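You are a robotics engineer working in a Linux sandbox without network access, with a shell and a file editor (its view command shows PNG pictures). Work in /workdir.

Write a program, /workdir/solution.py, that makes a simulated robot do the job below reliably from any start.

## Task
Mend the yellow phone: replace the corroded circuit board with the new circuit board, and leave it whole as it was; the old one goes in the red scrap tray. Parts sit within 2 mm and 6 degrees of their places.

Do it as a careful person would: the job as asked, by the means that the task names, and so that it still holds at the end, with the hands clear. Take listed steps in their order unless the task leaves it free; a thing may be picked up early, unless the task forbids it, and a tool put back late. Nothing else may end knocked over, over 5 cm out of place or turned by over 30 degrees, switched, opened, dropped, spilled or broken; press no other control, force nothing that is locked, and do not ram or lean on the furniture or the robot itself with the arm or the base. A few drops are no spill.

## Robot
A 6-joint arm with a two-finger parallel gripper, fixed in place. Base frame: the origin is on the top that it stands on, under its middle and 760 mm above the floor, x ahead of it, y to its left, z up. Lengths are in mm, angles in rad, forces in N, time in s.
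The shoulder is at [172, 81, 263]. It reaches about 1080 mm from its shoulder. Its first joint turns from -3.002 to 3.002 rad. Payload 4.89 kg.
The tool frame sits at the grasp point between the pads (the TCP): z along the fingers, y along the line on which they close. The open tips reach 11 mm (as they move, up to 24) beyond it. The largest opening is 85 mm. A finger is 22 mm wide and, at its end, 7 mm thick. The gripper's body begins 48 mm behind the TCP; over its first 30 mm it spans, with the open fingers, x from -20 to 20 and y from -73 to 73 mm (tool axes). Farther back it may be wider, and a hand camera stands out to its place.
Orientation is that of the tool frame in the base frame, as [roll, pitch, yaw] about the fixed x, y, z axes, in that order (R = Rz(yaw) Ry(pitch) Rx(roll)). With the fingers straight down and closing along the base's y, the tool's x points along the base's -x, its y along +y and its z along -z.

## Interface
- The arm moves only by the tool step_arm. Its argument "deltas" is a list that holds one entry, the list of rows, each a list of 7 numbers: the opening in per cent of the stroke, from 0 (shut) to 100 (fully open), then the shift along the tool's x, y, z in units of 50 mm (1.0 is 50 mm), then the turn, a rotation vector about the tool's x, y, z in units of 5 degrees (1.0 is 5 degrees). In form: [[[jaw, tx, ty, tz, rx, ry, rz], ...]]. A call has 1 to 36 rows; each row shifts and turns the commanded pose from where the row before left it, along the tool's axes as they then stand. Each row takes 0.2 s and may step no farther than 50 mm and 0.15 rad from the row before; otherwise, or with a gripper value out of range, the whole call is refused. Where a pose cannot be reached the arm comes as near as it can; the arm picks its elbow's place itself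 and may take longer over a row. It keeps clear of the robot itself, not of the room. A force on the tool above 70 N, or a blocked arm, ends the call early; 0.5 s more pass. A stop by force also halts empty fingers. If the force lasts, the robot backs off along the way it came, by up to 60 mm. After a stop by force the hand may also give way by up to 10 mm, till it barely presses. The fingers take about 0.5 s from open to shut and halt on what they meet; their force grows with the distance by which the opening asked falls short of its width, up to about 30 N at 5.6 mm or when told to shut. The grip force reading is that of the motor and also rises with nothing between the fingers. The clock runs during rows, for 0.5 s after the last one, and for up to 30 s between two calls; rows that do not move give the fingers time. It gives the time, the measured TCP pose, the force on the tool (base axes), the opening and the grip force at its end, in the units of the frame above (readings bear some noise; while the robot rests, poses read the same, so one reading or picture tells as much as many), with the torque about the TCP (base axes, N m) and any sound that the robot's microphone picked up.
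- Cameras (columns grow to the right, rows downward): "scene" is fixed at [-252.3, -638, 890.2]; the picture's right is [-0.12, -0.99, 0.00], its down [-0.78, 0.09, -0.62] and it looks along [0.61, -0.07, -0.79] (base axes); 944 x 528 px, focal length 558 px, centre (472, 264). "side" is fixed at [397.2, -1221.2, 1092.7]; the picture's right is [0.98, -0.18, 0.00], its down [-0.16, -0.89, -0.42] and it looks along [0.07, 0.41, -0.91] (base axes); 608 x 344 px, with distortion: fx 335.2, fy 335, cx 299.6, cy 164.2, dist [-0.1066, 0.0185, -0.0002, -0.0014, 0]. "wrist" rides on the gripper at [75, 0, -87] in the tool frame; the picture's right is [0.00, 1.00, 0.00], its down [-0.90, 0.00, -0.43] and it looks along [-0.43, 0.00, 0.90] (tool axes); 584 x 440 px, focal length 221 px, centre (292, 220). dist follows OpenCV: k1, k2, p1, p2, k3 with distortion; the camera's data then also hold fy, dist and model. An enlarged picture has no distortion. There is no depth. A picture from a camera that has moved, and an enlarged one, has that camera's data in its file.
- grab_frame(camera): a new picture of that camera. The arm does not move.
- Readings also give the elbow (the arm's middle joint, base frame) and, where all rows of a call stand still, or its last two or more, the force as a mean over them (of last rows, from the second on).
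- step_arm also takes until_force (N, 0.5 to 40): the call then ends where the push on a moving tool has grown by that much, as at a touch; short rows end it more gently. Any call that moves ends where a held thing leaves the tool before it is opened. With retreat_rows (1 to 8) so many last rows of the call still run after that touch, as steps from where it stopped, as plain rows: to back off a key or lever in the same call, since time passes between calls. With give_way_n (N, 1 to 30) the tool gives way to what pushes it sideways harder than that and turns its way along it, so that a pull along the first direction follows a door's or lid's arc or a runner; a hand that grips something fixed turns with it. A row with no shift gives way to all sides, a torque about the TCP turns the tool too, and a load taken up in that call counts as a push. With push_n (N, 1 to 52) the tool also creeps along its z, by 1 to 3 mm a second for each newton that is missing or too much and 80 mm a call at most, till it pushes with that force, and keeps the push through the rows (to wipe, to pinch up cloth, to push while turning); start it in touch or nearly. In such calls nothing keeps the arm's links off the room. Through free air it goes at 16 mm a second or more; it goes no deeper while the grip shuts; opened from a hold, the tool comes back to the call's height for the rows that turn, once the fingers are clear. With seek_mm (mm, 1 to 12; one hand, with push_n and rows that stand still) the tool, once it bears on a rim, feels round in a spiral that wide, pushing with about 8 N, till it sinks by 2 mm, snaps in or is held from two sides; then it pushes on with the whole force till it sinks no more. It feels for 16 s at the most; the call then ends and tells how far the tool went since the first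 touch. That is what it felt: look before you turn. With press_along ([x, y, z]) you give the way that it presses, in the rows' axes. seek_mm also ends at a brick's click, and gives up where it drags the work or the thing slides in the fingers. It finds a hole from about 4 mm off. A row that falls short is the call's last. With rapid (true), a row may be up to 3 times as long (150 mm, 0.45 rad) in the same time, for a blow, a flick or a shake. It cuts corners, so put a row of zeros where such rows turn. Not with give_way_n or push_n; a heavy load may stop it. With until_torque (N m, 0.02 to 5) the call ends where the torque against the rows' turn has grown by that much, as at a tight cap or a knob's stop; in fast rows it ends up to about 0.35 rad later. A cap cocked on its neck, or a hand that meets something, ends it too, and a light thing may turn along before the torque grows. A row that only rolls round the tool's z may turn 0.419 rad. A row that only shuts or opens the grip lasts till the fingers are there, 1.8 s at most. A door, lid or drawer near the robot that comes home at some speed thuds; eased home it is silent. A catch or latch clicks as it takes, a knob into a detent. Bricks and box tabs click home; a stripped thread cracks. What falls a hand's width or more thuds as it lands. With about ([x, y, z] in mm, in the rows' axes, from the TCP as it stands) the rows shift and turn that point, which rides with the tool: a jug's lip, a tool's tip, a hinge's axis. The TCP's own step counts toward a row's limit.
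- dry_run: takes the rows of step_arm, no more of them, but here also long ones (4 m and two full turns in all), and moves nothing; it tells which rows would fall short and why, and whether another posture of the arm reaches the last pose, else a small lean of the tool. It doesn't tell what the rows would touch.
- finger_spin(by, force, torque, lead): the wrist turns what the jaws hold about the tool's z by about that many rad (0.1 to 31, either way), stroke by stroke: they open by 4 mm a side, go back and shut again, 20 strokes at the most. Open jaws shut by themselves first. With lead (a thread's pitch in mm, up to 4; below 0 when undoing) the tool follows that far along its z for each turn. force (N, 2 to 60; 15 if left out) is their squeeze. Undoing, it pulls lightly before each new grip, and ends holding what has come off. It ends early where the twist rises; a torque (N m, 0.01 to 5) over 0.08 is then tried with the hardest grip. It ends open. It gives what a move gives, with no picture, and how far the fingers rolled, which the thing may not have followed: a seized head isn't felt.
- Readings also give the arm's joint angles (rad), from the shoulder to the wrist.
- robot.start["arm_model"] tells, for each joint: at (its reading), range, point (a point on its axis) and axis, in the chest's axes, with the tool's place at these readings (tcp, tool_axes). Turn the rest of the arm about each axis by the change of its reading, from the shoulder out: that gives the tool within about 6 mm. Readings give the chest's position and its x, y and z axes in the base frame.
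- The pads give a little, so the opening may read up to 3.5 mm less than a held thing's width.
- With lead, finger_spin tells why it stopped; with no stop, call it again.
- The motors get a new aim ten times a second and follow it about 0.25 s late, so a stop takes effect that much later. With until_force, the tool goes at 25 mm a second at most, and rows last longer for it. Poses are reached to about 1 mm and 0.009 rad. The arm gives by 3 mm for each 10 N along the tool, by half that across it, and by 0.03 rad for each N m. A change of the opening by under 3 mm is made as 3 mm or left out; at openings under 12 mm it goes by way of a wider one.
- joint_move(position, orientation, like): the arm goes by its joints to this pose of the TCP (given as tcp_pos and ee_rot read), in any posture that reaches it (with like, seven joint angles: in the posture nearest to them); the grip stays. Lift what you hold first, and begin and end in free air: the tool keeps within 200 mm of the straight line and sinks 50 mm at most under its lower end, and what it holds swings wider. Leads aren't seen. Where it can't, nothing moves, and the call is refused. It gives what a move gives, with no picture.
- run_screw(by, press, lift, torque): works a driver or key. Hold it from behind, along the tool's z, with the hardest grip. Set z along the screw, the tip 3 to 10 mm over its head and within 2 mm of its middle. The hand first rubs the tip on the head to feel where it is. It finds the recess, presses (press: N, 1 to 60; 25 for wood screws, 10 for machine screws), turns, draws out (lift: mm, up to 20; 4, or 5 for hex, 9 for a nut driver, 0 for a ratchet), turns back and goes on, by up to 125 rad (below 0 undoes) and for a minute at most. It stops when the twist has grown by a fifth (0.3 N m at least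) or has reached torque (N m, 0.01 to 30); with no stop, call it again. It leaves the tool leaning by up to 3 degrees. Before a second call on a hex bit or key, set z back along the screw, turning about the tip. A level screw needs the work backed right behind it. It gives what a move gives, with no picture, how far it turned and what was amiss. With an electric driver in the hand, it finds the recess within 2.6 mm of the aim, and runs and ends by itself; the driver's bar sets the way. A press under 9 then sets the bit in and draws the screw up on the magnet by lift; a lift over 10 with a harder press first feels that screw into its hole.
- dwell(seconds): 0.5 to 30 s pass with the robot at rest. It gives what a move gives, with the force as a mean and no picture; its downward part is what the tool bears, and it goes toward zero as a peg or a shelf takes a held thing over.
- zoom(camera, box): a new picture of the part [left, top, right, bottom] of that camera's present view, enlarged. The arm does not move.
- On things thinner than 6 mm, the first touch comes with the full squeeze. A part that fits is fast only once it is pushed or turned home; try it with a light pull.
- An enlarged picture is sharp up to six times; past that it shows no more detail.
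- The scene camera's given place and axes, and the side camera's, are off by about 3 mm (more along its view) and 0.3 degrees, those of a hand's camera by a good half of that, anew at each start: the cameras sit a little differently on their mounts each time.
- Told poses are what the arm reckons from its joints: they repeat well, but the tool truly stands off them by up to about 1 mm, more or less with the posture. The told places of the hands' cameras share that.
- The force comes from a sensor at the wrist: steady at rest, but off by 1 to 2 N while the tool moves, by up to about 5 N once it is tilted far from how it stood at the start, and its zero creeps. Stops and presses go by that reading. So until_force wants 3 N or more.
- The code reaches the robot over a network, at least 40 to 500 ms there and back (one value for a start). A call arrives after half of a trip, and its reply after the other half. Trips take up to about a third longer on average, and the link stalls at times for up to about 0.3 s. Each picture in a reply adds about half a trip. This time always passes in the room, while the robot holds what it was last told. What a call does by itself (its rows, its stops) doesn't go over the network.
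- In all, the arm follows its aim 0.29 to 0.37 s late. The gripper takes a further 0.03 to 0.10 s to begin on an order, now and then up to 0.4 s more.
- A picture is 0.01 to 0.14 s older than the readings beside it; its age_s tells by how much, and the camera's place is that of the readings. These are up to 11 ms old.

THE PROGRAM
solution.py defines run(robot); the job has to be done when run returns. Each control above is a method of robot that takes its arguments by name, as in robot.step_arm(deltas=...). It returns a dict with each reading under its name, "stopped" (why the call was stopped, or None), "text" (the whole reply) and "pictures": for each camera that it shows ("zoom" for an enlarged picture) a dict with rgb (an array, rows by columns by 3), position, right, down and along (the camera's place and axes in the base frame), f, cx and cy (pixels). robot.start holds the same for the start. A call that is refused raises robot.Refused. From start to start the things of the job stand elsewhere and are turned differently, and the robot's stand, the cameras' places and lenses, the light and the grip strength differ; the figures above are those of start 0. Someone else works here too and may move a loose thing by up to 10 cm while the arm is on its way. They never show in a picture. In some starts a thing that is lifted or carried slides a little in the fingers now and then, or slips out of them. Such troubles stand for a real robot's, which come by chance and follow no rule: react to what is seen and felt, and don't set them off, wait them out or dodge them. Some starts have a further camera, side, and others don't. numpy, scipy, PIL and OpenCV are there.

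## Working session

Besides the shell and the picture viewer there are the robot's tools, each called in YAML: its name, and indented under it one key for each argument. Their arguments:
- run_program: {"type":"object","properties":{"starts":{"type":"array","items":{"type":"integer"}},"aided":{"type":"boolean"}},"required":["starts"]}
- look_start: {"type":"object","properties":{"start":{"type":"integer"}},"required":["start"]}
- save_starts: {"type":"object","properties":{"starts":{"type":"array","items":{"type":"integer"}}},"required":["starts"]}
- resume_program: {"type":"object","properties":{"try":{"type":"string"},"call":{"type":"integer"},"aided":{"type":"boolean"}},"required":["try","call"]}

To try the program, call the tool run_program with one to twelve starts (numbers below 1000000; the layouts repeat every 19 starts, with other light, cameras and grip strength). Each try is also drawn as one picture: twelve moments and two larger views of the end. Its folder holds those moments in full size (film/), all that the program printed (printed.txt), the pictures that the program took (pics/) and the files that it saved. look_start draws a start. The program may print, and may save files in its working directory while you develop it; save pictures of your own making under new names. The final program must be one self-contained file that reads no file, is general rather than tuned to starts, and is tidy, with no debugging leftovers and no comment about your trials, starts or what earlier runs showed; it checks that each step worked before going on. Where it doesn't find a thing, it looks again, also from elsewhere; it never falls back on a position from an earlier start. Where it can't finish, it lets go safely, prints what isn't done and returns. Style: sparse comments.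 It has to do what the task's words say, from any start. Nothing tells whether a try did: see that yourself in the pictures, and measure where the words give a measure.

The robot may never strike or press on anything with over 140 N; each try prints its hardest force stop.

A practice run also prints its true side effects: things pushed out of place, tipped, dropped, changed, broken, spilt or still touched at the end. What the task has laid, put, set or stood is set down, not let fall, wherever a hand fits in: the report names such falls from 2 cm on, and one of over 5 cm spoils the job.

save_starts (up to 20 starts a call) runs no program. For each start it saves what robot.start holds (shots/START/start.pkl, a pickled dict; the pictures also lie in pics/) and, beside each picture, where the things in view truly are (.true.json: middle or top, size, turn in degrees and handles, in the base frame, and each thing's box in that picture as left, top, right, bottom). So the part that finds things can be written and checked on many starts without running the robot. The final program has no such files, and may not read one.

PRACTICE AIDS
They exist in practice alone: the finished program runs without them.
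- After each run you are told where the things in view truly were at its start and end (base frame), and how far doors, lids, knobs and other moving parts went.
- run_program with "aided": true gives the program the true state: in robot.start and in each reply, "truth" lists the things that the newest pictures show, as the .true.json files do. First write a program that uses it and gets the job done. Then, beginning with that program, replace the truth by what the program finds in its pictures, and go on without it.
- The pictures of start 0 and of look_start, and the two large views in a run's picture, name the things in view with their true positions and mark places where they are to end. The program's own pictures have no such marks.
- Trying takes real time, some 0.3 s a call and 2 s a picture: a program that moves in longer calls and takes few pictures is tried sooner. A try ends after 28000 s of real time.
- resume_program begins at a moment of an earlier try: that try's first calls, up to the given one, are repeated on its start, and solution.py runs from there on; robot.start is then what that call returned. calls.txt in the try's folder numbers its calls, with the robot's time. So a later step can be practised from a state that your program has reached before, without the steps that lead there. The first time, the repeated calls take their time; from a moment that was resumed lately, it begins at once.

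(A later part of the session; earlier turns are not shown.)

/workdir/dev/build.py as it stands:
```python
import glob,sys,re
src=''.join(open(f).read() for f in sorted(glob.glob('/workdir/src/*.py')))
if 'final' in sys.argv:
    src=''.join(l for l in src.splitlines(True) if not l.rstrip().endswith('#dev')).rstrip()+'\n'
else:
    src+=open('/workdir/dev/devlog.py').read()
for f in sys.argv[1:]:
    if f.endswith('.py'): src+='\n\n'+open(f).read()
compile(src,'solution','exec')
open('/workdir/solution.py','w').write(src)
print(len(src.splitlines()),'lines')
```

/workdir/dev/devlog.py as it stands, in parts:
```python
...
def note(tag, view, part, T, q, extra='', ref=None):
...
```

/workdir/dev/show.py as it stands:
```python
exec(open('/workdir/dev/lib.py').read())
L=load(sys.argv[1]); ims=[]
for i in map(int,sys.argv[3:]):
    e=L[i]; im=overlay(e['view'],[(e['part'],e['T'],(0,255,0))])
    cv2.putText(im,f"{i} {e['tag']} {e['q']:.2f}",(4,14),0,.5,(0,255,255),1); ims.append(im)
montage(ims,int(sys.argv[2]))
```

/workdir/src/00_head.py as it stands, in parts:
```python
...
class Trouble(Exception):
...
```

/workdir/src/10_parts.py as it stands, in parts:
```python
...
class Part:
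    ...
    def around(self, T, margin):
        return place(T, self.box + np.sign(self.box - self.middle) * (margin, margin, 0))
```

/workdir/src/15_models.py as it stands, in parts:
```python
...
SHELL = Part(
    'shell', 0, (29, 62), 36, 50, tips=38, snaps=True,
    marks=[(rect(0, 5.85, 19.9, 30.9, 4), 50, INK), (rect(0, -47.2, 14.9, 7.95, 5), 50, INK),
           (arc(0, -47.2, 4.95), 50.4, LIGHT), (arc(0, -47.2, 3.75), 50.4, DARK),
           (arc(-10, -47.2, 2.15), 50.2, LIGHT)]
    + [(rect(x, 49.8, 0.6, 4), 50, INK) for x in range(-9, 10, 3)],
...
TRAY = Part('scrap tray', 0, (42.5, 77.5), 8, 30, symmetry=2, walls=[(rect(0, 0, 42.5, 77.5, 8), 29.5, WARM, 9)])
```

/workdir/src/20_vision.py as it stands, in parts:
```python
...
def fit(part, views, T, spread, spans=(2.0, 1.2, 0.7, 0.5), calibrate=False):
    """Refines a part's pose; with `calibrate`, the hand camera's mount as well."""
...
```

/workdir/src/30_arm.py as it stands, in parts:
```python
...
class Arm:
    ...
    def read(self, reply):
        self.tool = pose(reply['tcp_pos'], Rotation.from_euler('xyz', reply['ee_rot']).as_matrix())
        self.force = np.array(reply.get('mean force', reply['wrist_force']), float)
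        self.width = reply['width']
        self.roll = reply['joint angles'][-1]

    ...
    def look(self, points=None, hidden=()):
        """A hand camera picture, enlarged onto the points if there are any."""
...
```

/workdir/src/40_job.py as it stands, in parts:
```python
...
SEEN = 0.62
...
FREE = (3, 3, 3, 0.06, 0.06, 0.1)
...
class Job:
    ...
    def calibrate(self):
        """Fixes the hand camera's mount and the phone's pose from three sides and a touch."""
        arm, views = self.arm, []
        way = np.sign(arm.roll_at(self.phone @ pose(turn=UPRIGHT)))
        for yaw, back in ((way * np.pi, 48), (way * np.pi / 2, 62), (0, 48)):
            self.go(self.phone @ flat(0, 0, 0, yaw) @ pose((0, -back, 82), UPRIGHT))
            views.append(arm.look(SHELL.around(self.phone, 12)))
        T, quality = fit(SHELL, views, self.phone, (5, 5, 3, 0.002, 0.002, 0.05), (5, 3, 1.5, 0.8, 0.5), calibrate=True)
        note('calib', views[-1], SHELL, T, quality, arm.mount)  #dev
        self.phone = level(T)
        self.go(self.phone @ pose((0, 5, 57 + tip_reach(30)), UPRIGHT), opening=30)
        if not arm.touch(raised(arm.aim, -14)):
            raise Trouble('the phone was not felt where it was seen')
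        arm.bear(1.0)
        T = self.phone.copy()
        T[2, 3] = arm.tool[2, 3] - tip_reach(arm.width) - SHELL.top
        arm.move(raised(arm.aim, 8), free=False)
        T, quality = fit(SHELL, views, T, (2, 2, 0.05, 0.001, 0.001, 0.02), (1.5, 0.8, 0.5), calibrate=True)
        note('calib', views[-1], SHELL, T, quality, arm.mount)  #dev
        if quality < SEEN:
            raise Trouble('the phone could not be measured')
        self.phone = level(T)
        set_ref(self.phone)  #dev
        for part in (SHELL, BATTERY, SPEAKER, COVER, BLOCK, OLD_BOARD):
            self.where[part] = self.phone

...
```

```bash
cd /workdir; cat runs/007_start1/trace.txt | cut -c1-200 | tail -52; python dev/show.py 007 3 1 3 6 7 9 10
```

```text
5.0 [677.4 -21.4 129.4] [-3.14, -0.002, -3.141] F[0.3, -0.8, 0.6] M[0.11, 0.04, 0.02] w85.2 g0.2   
## [0] phone shell [630.19 -20.4   46.68] r[-0.  -0.1 -0. ] 1.00 
9.6 [630.1  27.7  78.8] [3.138, -0.002, -1.567] F[-0.2, 0.2, 0.1] M[-0.02, -0.02, 0.01] w85.2 g0.0   
13.8 [691.9 -19.9  78.7] [3.14, 0.0, 3.14] F[-0.2, -0.3, 0.3] M[0.03, -0.02, -0.01] w85.2 g0.1   
18.0 [630.  -68.5  78.5] [3.135, -0.002, 1.566] F[0.0, 0.2, 0.1] M[-0.03, -0.01, 0.0] w85.2 g0.0   
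## [1] calib shell [629.25 -20.75  47.18] r[ 0.2 -0.   0. ] 0.98 [-0.3  -1.41 -1.03 -0.01  0.   -0.  ]
20.4 [629.  -15.9  77.3] [-3.14, 0.003, 1.574] F[0.4, -0.9, 0.7] M[0.13, 0.04, -0.01] w30.5 g0.0   
22.8 [629.9 -15.8  73. ] [-3.14, 0.003, 1.574] F[-0.2, -0.6, 1.2] M[0.11, -0.02, 0.0] w30.5 g0.0 {'until_force': 4.0} stopped in row 8: the force on the tool changed by as much a 
24.2 [629.7 -15.3  73. ] [-3.14, 0.003, 1.574] F[1.3, -1.2, 2.7] M[0.11, -0.08, -0.01] w30.5 g0.3   
25.5 [629.2 -15.5  80.2] [-3.14, 0.003, 1.574] F[0.1, -0.5, 0.2] M[0.08, 0.01, -0.02] w30.5 g0.1   
## [2] calib shell [629.24 -20.73  49.78] r[ 0.1 -0.   0.1] 0.98 [-0.2  -0.31 -3.38 -0.01  0.   -0.  ]
27.9 [ -1.14 -65.05 250.12] [3.138, 0.002, 1.567] F[1.1, 0.2, 0.0] M[-0.03, 0.17, -0.01] w85.2 g0.1   
## [3] survey new board [-205.41   -1.67   15.8 ] r[-0.1 -0.3 -0.2] 0.97 
## [4] survey scrap tray [-176.63  -21.71   29.99] r[ 0.  -0.   1.6] 0.22 
## [5] survey new board [204.78  95.93  16.69] r[  0.1   0.1 -86.6] 0.26 
## [6] survey scrap tray [201.92  -1.67  30.22] r[-0.1  0.1  0.2] 0.64 
36.0 [-0.55  0.45 68.42] [3.138, -0.002, 1.576] F[0.5, -1.0, 0.7] M[0.15, 0.06, 0.01] w67.2 g0.2   
## [7] locate shell [ 0.13  0.34 50.46] r[-0.6  0.   0. ] 1.00 
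38.3 [-0.35  0.25 58.12] [3.138, -0.002, 1.576] F[-0.3, -0.6, 1.5] M[0.08, -0.04, 0.01] w67.2 g0.1 {'until_force': 6}  
39.8 [-0.45  0.25 57.22] [3.138, -0.002, 1.576] F[-0.4, -0.5, 1.9] M[0.07, -0.05, 0.0] w67.2 g0.0   
41.3 [-0.05  0.05 57.42] [-3.138, 0.004, 1.568] F[0.7, -0.3, 1.1] M[0.05, 0.09, 0.0] w67.2 g0.0   
43.2 [ 0.15  0.05 57.92] [-3.138, 0.002, 1.568] F[0.9, -0.2, 1.1] M[0.02, 0.09, 0.01] w58.1 g32.3   
45.4 [ 0.35  0.05 65.32] [-3.138, 0.002, 1.568] F[0.4, -0.9, -0.6] M[0.12, 0.06, -0.02] w58.1 g32.0   pop
## spot shell -90.00 56.00 0.00
46.7 [ 0.15  0.05 73.32] [-3.138, 0.002, 1.568] F[0.4, -0.2, -0.3] M[0.02, 0.06, -0.02] w58.1 g32.2   
48.5 [-89.38  55.36  73.32] [-3.135, -0.011, 1.567] F[1.3, -0.8, 0.0] M[0.13, 0.18, -0.01] w58.1 g32.2   
## [8] in hand shell [-0.16  0.32 -0.  ] r[0.1 0.  0. ] 1.00 
52.1 [-89.98  55.16  32.32] [-3.135, -0.011, 1.567] F[0.5, -0.6, 0.3] M[0.09, 0.08, 0.0] w58.1 g31.9 {'until_force': 5}  
54.0 [-89.68  55.46  30.92] [-3.136, -0.007, 1.565] F[-0.4, -0.6, 2.2] M[-0.02, -0.04, 0.0] w58.1 g31.4 {'until_force': 4.0} stopped in row 5: the force on the tool changed by as much a 
## set down shell 1.46
55.7 [-89.68  55.46  30.82] [-3.136, -0.007, 1.565] F[0.2, -0.5, 1.0] M[0.06, 0.03, 0.01] w63.1 g0.0   
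57.2 [-89.98  55.26  71.22] [-3.136, -0.007, 1.565] F[0.3, -0.6, 0.2] M[0.09, 0.04, -0.03] w63.1 g0.0   
59.1 [-0.74  8.25 71.42] [3.138, -0.003, 1.576] F[0.1, 0.0, 0.7] M[-0.03, 0.01, 0.0] w54.0 g0.1   
## [9] locate battery [ 0.41  8.21 47.37] r[-0.   0.  -0.1] 1.00 
61.0 [ 0.56  7.95 64.52] [-3.14, 0.0, 1.569] F[0.4, 0.7, 0.7] M[-0.11, 0.06, 0.02] w54.0 g0.0 {'until_force': 6}  
62.5 [ 0.56  7.95 64.52] [-3.14, 0.0, 1.569] F[0.5, 0.5, 0.6] M[-0.09, 0.08, 0.01] w54.0 g0.1   
65.0 [ 0.86  7.95 64.22] [-3.14, 0.0, 1.569] F[0.6, 0.6, 1.1] M[-0.08, 0.11, 0.0] w44.9 g32.2   
67.3 [ 0.96  7.95 71.82] [-3.14, 0.0, 1.569] F[0.0, -0.3, -0.4] M[0.03, 0.01, 0.0] w44.9 g32.7   
## spot battery -82.00 -72.00 0.00
68.5 [ 0.86  8.15 73.52] [-3.14, 0.0, 1.569] F[-0.4, -0.3, -0.9] M[0.04, -0.06, 0.0] w44.9 g32.1   
70.0 [-81.14 -71.45  74.32] [3.14, -0.003, 1.569] F[0.8, -0.2, 0.5] M[0.02, 0.12, 0.01] w37.2 g0.1  stopped in row 4: the held thing left the tool; the commande 
## STOP stopped in row 4: the held thing left the tool; the commanded pose is now the measured one
## [10] end None  0.00 
```

View /tmp/m.png

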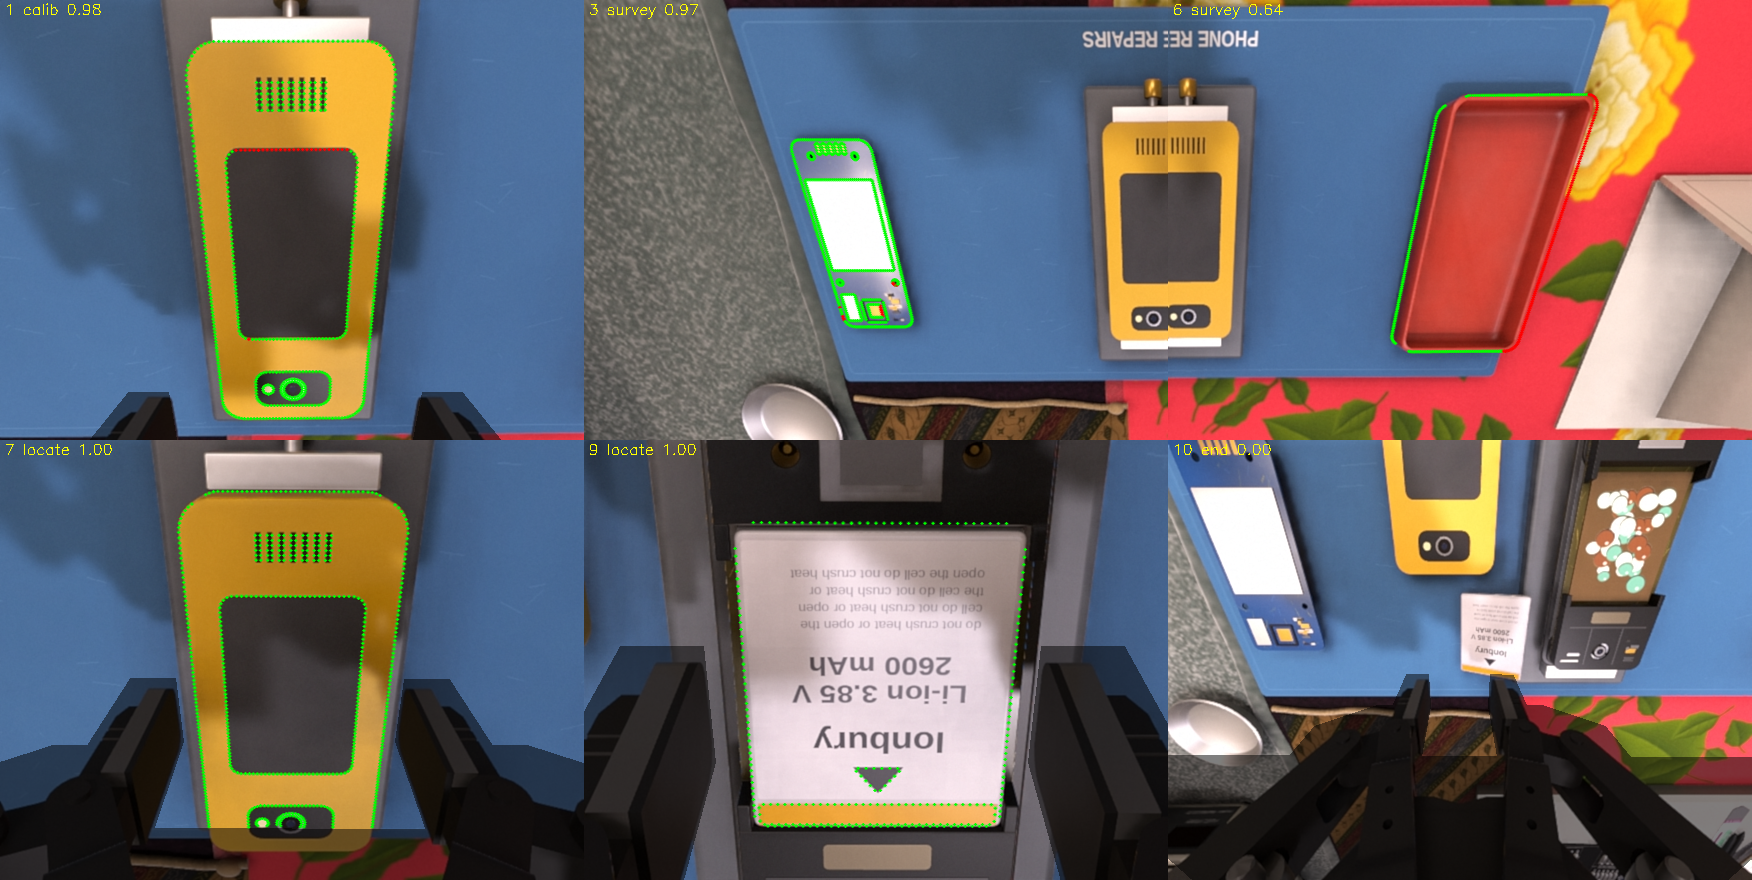

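```bash
cd /workdir; python - <<'E'
s=open('src/40_job.py').read()
s=s.replace("""            views.append(arm.look(SHELL.around(self.phone, 12)))
""","""            views.append(arm.look(SHELL.around(self.phone, 12)))
            note('view', views[-1], SHELL, *fit(SHELL, views[-1:], self.phone, FREE, (5, 3, 1.5, 0.8, 0.5)))  #dev
""")
s=s.replace("if quality < SEEN:\n                continue\n            self.where[TRAY]","if quality < 0.45:\n                continue\n            self.where[TRAY]")
s=s.replace("            if quality < SEEN:\n                raise Trouble(f'the {part.name} was not found')\n            self.where[part] = T\n        self.free","            if quality < 0.45:\n                raise Trouble(f'the {part.name} was not found')\n            self.where[part] = T\n        self.free")
open('src/40_job.py','w').write(s)
E
python dev/build.py
```

```text
871 lines
```

run_program:
  starts: [0,2,3]

```text
start 0: the program ran to its end; ended at 139 s after 97 calls; force stops 0; side effects: none; picture: runs/008_start0/film.png
truly, at the start (base frame, mm): new circuit board middle [322.0, -350.0, 17.0], turned 135.0 degrees; phone shell middle [467.0, -495.0, 43.0], turned 135.0 degrees; red scrap tray top [608.0, -636.0, 12.0], turned 135.0 degrees; phone holder middle [467.0, -495.0, 26.0], turned 135.0 degrees; blue repair mat middle [474.0, -488.0, 8.0], turned 135.0 degrees
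truly, at the end (base frame, mm): new circuit board middle [322.0, -350.0, 17.0], turned 135.0 degrees; camera block middle [545.0, -414.0, 11.0], turned 135.0 degrees; battery pack middle [361.0, -486.0, 11.0], turned 135.0 degrees; camera cover middle [416.0, -306.0, 12.0], turned 135.0 degrees; loudspeaker middle [297.0, -444.0, 12.0], turned 135.0 degrees; phone shell middle [444.0, -390.0, 15.0], turned 135.0 degrees; corroded circuit board middle [602.0, -628.0, 14.0], turned 132.0 degrees; red scrap tray top [608.0, -636.0, 12.0], turned 135.0 degrees; scrap tray middle [608.0, -636.0, 19.0], turned 135.0 degrees; phone holder middle [466.0, -495.0, 26.0], turned 135.0 degrees; blue repair mat middle [474.0, -488.0, 8.0], turned 135.0 degrees; phone leaflet middle [792.0, -882.0, 133.0], turned 127.0 degrees; speaker module middle [577.0, -947.0, 18.0], turned 135.0 degrees; opening strip middle [417.0, -883.0, 12.0], turned 140.0 degrees; tweezer leg middle [445.0, -924.0, 16.0], turned to -0.0 degrees (shut 0.0, open 3.0); tweezers middle [438.0, -930.0, 12.0], turned 119.0 degrees
truly, parts that move: wallet flap turns from 178 (shut) to 0 (open) degrees: 0 at the start, 0 to 0 on the way, 0 at the end; tweezer leg turns from 0 (shut) to 3 (open) degrees: -0 at the start, -0 to -0 on the way, -0 at the end; temperature dial turns from 0 (shut) to 120 (open) degrees: 0 at the start, 0 to 0 on the way, 0 at the end
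3 [0] phone shell [ 466.47 -495.54   52.1 ] r[ -0.    0.  -45.1] 1.00 
6 [1] view shell [ 466.85 -496.12   51.9 ] r[  0.1   0.1 -45. ] 1.00 
10 [2] view shell [ 466.19 -495.01   51.94] r[  0.   -0.1 -45. ] 1.00 
13 [3] view shell [ 467.26 -494.39   52.02] r[ -0.3  -0.1 -45. ] 1.00 
13 [4] calib shell [ 467.05 -495.25   51.71] r[ -0.1   0.  -44.9] 1.00 [ 0.7   0.96  0.65  0.   -0.   -0.  ]
20 [5] calib shell [ 467.04 -495.25   49.93] r[ -0.    0.  -44.9] 1.00 [ 0.66  0.21  2.26  0.   -0.   -0.  ]
22 [6] survey new board [-206.23    0.38   15.86] r[ 0.1 -0.4  0. ] 0.99 
22 [7] survey scrap tray [-193.81  -39.57   29.75] r[ 0.1 -0.   3.4] 0.13 
22 [8] survey new board [257.95 -14.34  16.5 ] r[  0.5  -0.3 172.1] 0.38 
22 [9] survey scrap tray [198.54   0.29  30.13] r[-0.  -0.1 -0. ] 0.59 
29 [10] locate shell [-0.15 -0.04 49.83] r[ 0.1  0.  -0. ] 1.00 
36 spot shell -90.00 58.00 0.00
38 [11] in hand shell [-0.01 -0.3   0.16] r[-0.1 -0.1  0.1] 1.00 
43 set down shell 0.39
47 [12] locate battery [-0.1   8.86 47.45] r[-0.  0. -0.] 0.92 
56 spot battery -82.00 -68.00 0.00
58 [13] in hand battery [-0.11 -0.2   0.62] r[0.1 0.  0. ] 1.00 
62 set down battery 0.17
67 [14] locate loudspeaker [-0.04 45.47 47.27] r[ 0.2  0.1 -0.1] 0.99 
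73 spot loudspeaker -156.00 -84.00 0.00
76 [15] in hand loudspeaker [ 0.04 -0.06  0.08] r[ 0.1 -0.  -0.4] 0.99 
81 set down loudspeaker 0.25
85 [16] locate camera cover [ -0.42 -37.09  47.53] r[ 0.1 -0.2  0.1] 1.00 
92 spot camera cover -170.00 98.00 0.00
95 [17] in hand camera cover [ 0.01  0.02 -0.23] r[ 0.1 -0.1 -0. ] 0.99 
99 set down camera cover 0.10
104 [18] locate camera block [ -1.06 -47.34  45.09] r[ 0.1 -0.  -0.8] 1.00 
110 spot camera block -2.00 112.00 0.00
112 [19] in hand camera block [-0.1   0.   -0.03] r[ 0.2 -0.  -0. ] 1.00 
117 set down camera block 0.06
121 [20] locate corroded board [-0.82 -0.35 40.1 ] r[ 0.2 -0.1 -0.3] 0.93 
137 STOP stopped in row 6: the held thing left the tool; the commanded pose is now the measured one
Not done: Slip()
137 [21] end None  0.00

start 2: the program ran to its end; ended at 29 s after 17 calls; force stops 0; side effects: none; picture: runs/008_start2/film.png
truly, at the start (base frame, mm): new circuit board middle [357.0, -385.0, 17.0], turned 135.0 degrees; phone shell middle [502.0, -530.0, 43.0], turned 135.0 degrees; red scrap tray top [643.0, -672.0, 12.0], turned 135.0 degrees; temperature dial middle [42.0, -414.0, 30.0], turned to 0.0 degrees (shut 0.0, open 120.0); warming plate switch middle [9.0, -394.0, 31.0], turned to -12.0 degrees (shut -12.0, open 12.0); warming plate middle [-28.0, -509.0, 35.0], turned 137.0 degrees; screw dish middle [184.0, -417.0, 7.0], turned 135.0 degrees; battery clip middle [-116.0, -339.0, 53.0], turned to -0.0 degrees (shut 0.0, open 100.0); battery charger middle [-92.0, -318.0, 27.0], turned 132.0 degrees; charger switch middle [-57.0, -246.0, 23.0], turned to -12.0 degrees (shut -12.0, open 12.0)
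truly, at the end (base frame, mm): new circuit board middle [357.0, -385.0, 17.0], turned 135.0 degrees; phone shell middle [502.0, -530.0, 43.0], turned 135.0 degrees; red scrap tray top [643.0, -672.0, 12.0], turned 135.0 degrees; phone holder middle [502.0, -530.0, 26.0], turned 135.0 degrees; blue repair mat middle [509.0, -523.0, 8.0], turned 135.0 degrees; scrap tray middle [643.0, -672.0, 19.0], turned 135.0 degrees; wallet flap middle [217.0, -767.0, 13.0], turned to 0.0 degrees (shut 178.0, open 0.0); bit wallet middle [285.0, -844.0, 18.0], turned 132.0 degrees
truly, parts that move: temperature dial turns from 0 (shut) to 120 (open) degrees: 0 at the start, 0 to 0 on the way, 0 at the end; warming plate switch turns from -12 (shut) to 12 (open) degrees: -12 at the start, -12 to -12 on the way, -12 at the end; battery clip turns from 0 (shut) to 100 (open) degrees: -0 at the start, -0 to -0 on the way, -0 at the end; charger switch turns from -12 (shut) to 12 (open) degrees: -12 at the start, -12 to -12 on the way, -12 at the end; wallet flap turns from 178 (shut) to 0 (open) degrees: 0 at the start, 0 to 0 on the way, 0 at the end; tweezer leg turns from 0 (shut) to 3 (open) degrees: -0 at the start, -0 to -0 on the way, -0 at the end
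5 [0] phone shell [ 503.01 -528.89   48.81] r[ -0.1  -0.  -44.9] 1.00 
8 [1] view shell [ 501.51 -528.58   48.99] r[  0.1  -0.2 -44.8] 1.00 
11 [2] view shell [ 503.95 -529.67   48.85] r[ -0.3  -0.  -44.9] 0.99 
14 [3] view shell [ 502.84 -532.09   49.2 ] r[ -0.3   0.1 -44.8] 1.00 
14 [4] calib shell [ 502.16 -530.35   49.47] r[ -0.1   0.  -44.8] 1.00 [-1.79  0.12 -0.61  0.01  0.   -0.  ]
20 [5] calib shell [ 502.15 -530.36   50.34] r[ -0.1   0.  -44.7] 1.00 [-1.91  0.54 -1.38  0.01  0.   -0.  ]
22 [6] survey new board [-205.65    0.72   16.14] r[ 0.2 -0.2 -0. ] 0.98 
22 [7] survey scrap tray [-191.55  -37.93   30.02] r[-0.   0.   0.9] 0.16 
22 [8] survey new board [223.42 100.23  17.19] r[ 0.2 -0.2 90. ] 0.36 
22 [9] survey scrap tray [199.37   0.69  30.48] r[ 0.1 -0.1  0. ] 0.44 
Not done: Trouble('the scrap tray was not found')
22 [10] end None  0.00

start 3: the program ran to its end; ended at 153 s after 110 calls; force stops 0; side effects: fix scrap is still touched; picture: runs/008_start3/film.png
truly, at the start (base frame, mm): new circuit board middle [357.0, -385.0, 17.0], turned 135.0 degrees; phone shell middle [502.0, -530.0, 43.0], turned 135.0 degrees; red scrap tray top [643.0, -672.0, 12.0], turned 135.0 degrees
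truly, at the end (base frame, mm): new circuit board middle [357.0, -385.0, 17.0], turned 135.0 degrees; camera block middle [582.0, -453.0, 11.0], turned 135.0 degrees; battery pack middle [397.0, -523.0, 11.0], turned 135.0 degrees; camera cover middle [454.0, -345.0, 12.0], turned 135.0 degrees; loudspeaker middle [334.0, -481.0, 12.0], turned 135.0 degrees; phone shell middle [481.0, -429.0, 15.0], turned 135.0 degrees; corroded circuit board middle [358.0, -386.0, 133.0], turned 135.0 degrees; red scrap tray top [358.0, -386.0, 131.0], turned 135.0 degrees; scrap tray middle [358.0, -386.0, 138.0], turned 135.0 degrees; screw dish middle [184.0, -417.0, 7.0], turned 135.0 degrees; phone holder middle [502.0, -530.0, 26.0], turned 135.0 degrees; blue repair mat middle [509.0, -523.0, 8.0], turned 135.0 degrees; warming plate middle [-28.0, -509.0, 35.0], turned 137.0 degrees; wallet flap middle [217.0, -767.0, 13.0], turned to 0.0 degrees (shut 178.0, open 0.0); star bit middle [280.0, -792.0, 16.0], turned 132.0 degrees
truly, parts that move: wallet flap turns from 178 (shut) to 0 (open) degrees: 0 at the start, 0 to 0 on the way, 0 at the end; tweezer leg turns from 0 (shut) to 3 (open) degrees: -0 at the start, -0 to -0 on the way, -0 at the end; temperature dial turns from 0 (shut) to 120 (open) degrees: 0 at the start, 0 to 0 on the way, 0 at the end
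5 [0] phone shell [ 500.49 -533.11   53.26] r[ -0.1  -0.  -45.1] 1.00 
8 [1] view shell [ 502.41 -533.87   53.52] r[  0.1  -0.2 -45.1] 1.00 
11 [2] view shell [ 500.41 -532.2    53.33] r[  1.4   2.9 -46.7] 0.66 
14 [3] view shell [ 502.69 -529.4    57.91] r[  5.5  15.9 -46.8] 0.38 
14 [4] calib shell [ 502.39 -530.93   50.84] r[  0.1  -0.1 -45.2] 1.00 [1.81 0.79 3.16 0.   0.   0.  ]
21 [5] calib shell [ 502.41 -530.92   50.11] r[  0.1  -0.  -45.3] 1.00 [1.89 0.52 3.84 0.   0.   0.01]
23 [6] survey new board [-204.84   -0.39   15.55] r[-0.1 -0.3  0.1] 0.97 
23 [7] survey scrap tray [-188.18  -41.94   29.98] r[ 0.  -0.  -0.2] 0.11 
23 [8] survey new board [274.96  15.06  16.7 ] r[-0.  -0.2 -0.8] 0.22 
23 [9] survey scrap tray [199.86  -0.55  30.78] r[-0.1 -0.1 -0. ] 0.62 
30 [10] locate shell [-0.22 -0.14 50.25] r[-0.1 -0.2 -0. ] 1.00 
39 spot shell -88.00 56.00 0.00
41 [11] in hand shell [-0.39  0.07 -0.03] r[-0.  -0.1  0.1] 1.00 
46 set down shell 0.52
49 [12] locate battery [-0.22  8.79 47.66] r[-0.2 -0.2 -0.1] 0.93 
58 spot battery -80.00 -70.00 0.00
60 [13] in hand battery [-0.21  0.17  0.04] r[ 0.1  0.1 -0. ] 0.97 
65 set down battery 0.20
69 [14] locate loudspeaker [-0.56 45.91 47.62] r[ 0.1  0.  -0.2] 1.00 
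76 spot loudspeaker -154.00 -86.00 0.00
79 [15] in hand loudspeaker [-0.56 -0.43 -0.38] r[0.  0.  0.2] 0.99 
83 set down loudspeaker -0.25
87 [16] locate camera cover [  0.15 -37.25  47.76] r[ 0.  -0.2  0.1] 0.99 
94 spot camera cover -166.00 96.00 0.00
97 [17] in hand camera cover [-0.08 -0.15 -0.39] r[-0.  -0.2 -0.1] 0.99 
101 set down camera cover -0.12
106 [18] locate camera block [ -0.4  -47.31  45.12] r[ 0.1 -0.  -0.3] 0.99 
114 spot camera block 0.00 110.00 0.00
116 [19] in hand camera block [-0.09 -0.23 -0.02] r[0.2 0.  0. ] 1.00 
121 set down camera block -0.10
125 [20] locate corroded board [-0.45 -0.06 40.3 ] r[ 0.1 -0.3 -0. ] 0.93 
140 [21] tray scrap tray [199.3    1.04  29.7 ] r[-0.2 -0.2 -0.1] 1.00 
146 set down corroded board 0.40
151 [22] locate new board [-197.89   -6.86   15.78] r[-0.3 -0.3 -0.3] 0.26 
Not done: Trouble('the new board was not found')
151 [23] end None  0.00
```

```bash
nproc
```

```text
2
```

```bash
cd /workdir; tail -22 runs/008_start3/trace.txt | cut -c1-190; echo; tail -14 runs/008_start0/trace.txt | cut -c1-190;  python dev/show.py 008_start3 3 6 9 21 22 23 20
```

```text
## [20] locate corroded board [-0.45 -0.06 40.3 ] r[ 0.1 -0.3 -0. ] 0.93 
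127.0 [-0.1  -0.4  59.49] [3.138, 0.002, 0.784] F[0.1, 0.4, 0.2] M[-0.06, 0.02, 0.01] w60.9 g0.1 {'until_force': 6}  
128.2 [-0.1  -0.68 58.29] [3.138, 0.002, 0.784] F[-0.2, 0.5, 0.4] M[-0.07, -0.03, 0.01] w60.9 g0.0   
129.2 [-0.17 -0.61 58.39] [3.138, 0.002, 0.784] F[0.0, 0.3, 0.4] M[-0.05, 0.01, 0.01] w60.9 g0.0   
130.3 [-0.03  0.8  57.39] [3.138, 0.002, 0.784] F[-0.2, 0.1, 0.5] M[-0.02, -0.02, 0.01] w60.9 g0.0   
131.4 [ 0.4  -0.18 57.39] [-3.133, -0.002, 0.775] F[-0.1, 0.5, 0.2] M[-0.08, 0.0, 0.02] w60.9 g0.2   
132.5 [ 0.47 -0.11 57.39] [-3.135, -0.002, 0.775] F[0.0, 0.2, 0.0] M[-0.04, 0.0, 0.02] w60.9 g0.1   
133.6 [-0.88  0.37 58.39] [3.138, 0.002, 0.784] F[0.0, 0.0, 0.1] M[0.0, 0.0, 0.0] w60.9 g0.1   
135.1 [-0.74  0.37 58.39] [3.135, 0.0, 0.784] F[-0.2, 0.2, 2.8] M[-0.02, -0.05, 0.01] w50.8 g35.9   
137.0 [-0.67  0.59 65.19] [3.138, 0.0, 0.783] F[-0.5, 0.0, -0.5] M[0.0, -0.07, 0.01] w50.8 g35.7   
137.9 [-0.8  -0.4  72.69] [3.136, 0.0, 0.783] F[-0.1, 0.1, -0.3] M[-0.03, -0.01, 0.01] w50.8 g35.0   
140.0 [199.45  -0.42  90.29] [3.138, 0.0, 0.783] F[-0.1, 0.3, -0.2] M[-0.04, -0.01, 0.01] w50.8 g35.6   
## [21] tray scrap tray [199.3    1.04  29.7 ] r[-0.2 -0.2 -0.1] 1.00 
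141.7 [198.73   1.42  73.59] [3.136, 0.0, 0.783] F[-0.4, -0.1, 0.0] M[0.02, -0.05, 0.02] w50.8 g35.2   
144.0 [198.88   1.42  35.69] [3.138, 0.0, 0.783] F[0.4, 0.2, 0.0] M[-0.02, 0.05, 0.02] w50.8 g35.1 {'until_force': 5}  
145.9 [198.94   1.77  33.19] [3.138, 0.0, 0.783] F[-0.2, 0.3, 0.6] M[-0.04, -0.03, 0.02] w50.8 g35.0 {'until_force': 4.0} stopped in row 7: the force on the tool changed by as much a 
## set down corroded board 0.40
147.4 [198.87   1.7   32.89] [3.138, 0.0, 0.783] F[-0.2, 0.1, -0.2] M[-0.02, -0.03, 0.03] w55.3 g0.1   
148.3 [199.44   1.42  70.99] [3.14, 0.006, 0.784] F[-0.4, 0.2, -0.8] M[-0.03, -0.04, 0.0] w55.3 g0.1   
151.4 [-204.31   -0.83   71.19] [3.14, 0.006, 0.784] F[-0.1, 0.0, -0.7] M[0.01, 0.0, 0.01] w60.4 g0.1   
## [22] locate new board [-197.89   -6.86   15.78] r[-0.3 -0.3 -0.3] 0.26 
## [23] end None  0.00 

## [20] locate corroded board [-0.82 -0.35 40.1 ] r[ 0.2 -0.1 -0.3] 0.93 
123.3 [-0.14 -0.45 57.47] [-3.14, -0.007, 0.784] F[-0.1, 0.1, -0.4] M[-0.03, -0.01, 0.0] w60.1 g0.1 {'until_force': 6}  
124.4 [-0.22 -0.52 56.67] [3.142, -0.007, 0.784] F[-0.6, 0.4, -0.3] M[-0.06, -0.08, 0.01] w60.1 g0.0   
125.6 [-0.14 -0.45 57.87] [-3.14, 0.007, 0.784] F[-0.5, 0.3, -0.4] M[-0.05, -0.07, 0.0] w60.1 g0.0   
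126.7 [-1.42 -0.02 57.67] [3.136, 0.0, 0.784] F[-0.5, 0.1, -0.7] M[-0.02, -0.07, 0.0] w60.1 g0.0   
127.8 [-1.42 -0.02 57.57] [3.136, 0.0, 0.784] F[-0.5, 0.1, -0.7] M[-0.01, -0.07, 0.0] w60.1 g0.1   
129.0 [-0.   -0.59 57.67] [-3.134, 0.0, 0.784] F[-0.2, 0.4, -0.8] M[-0.06, -0.04, 0.0] w60.1 g0.1   
130.1 [-0.57  0.4  56.57] [-3.141, -0.007, 0.775] F[0.0, 0.2, -0.6] M[-0.03, 0.01, 0.0] w60.1 g0.1   
132.2 [-1.35  0.05 56.87] [3.136, 0.0, 0.775] F[-0.1, 0.3, -0.8] M[-0.04, -0.01, 0.0] w51.3 g28.9   
134.1 [-1.49  0.05 64.77] [3.136, 0.0, 0.775] F[0.2, 0.5, -0.9] M[-0.07, 0.02, -0.01] w50.8 g29.6   
135.2 [-1.28 -0.16 73.27] [3.136, 0.0, 0.775] F[0.3, 0.6, -1.0] M[-0.09, 0.05, -0.01] w50.8 g29.4   
137.3 [197.49   0.63  87.77] [3.136, 0.0, 0.775] F[0.1, 0.7, -0.3] M[-0.1, 0.02, 0.0] w42.9 g0.1  stopped in row 6: the held thing left the tool; the commande 
## STOP stopped in row 6: the held thing left the tool; the commanded pose is now the measured one
## [21] end None  0.00 
```

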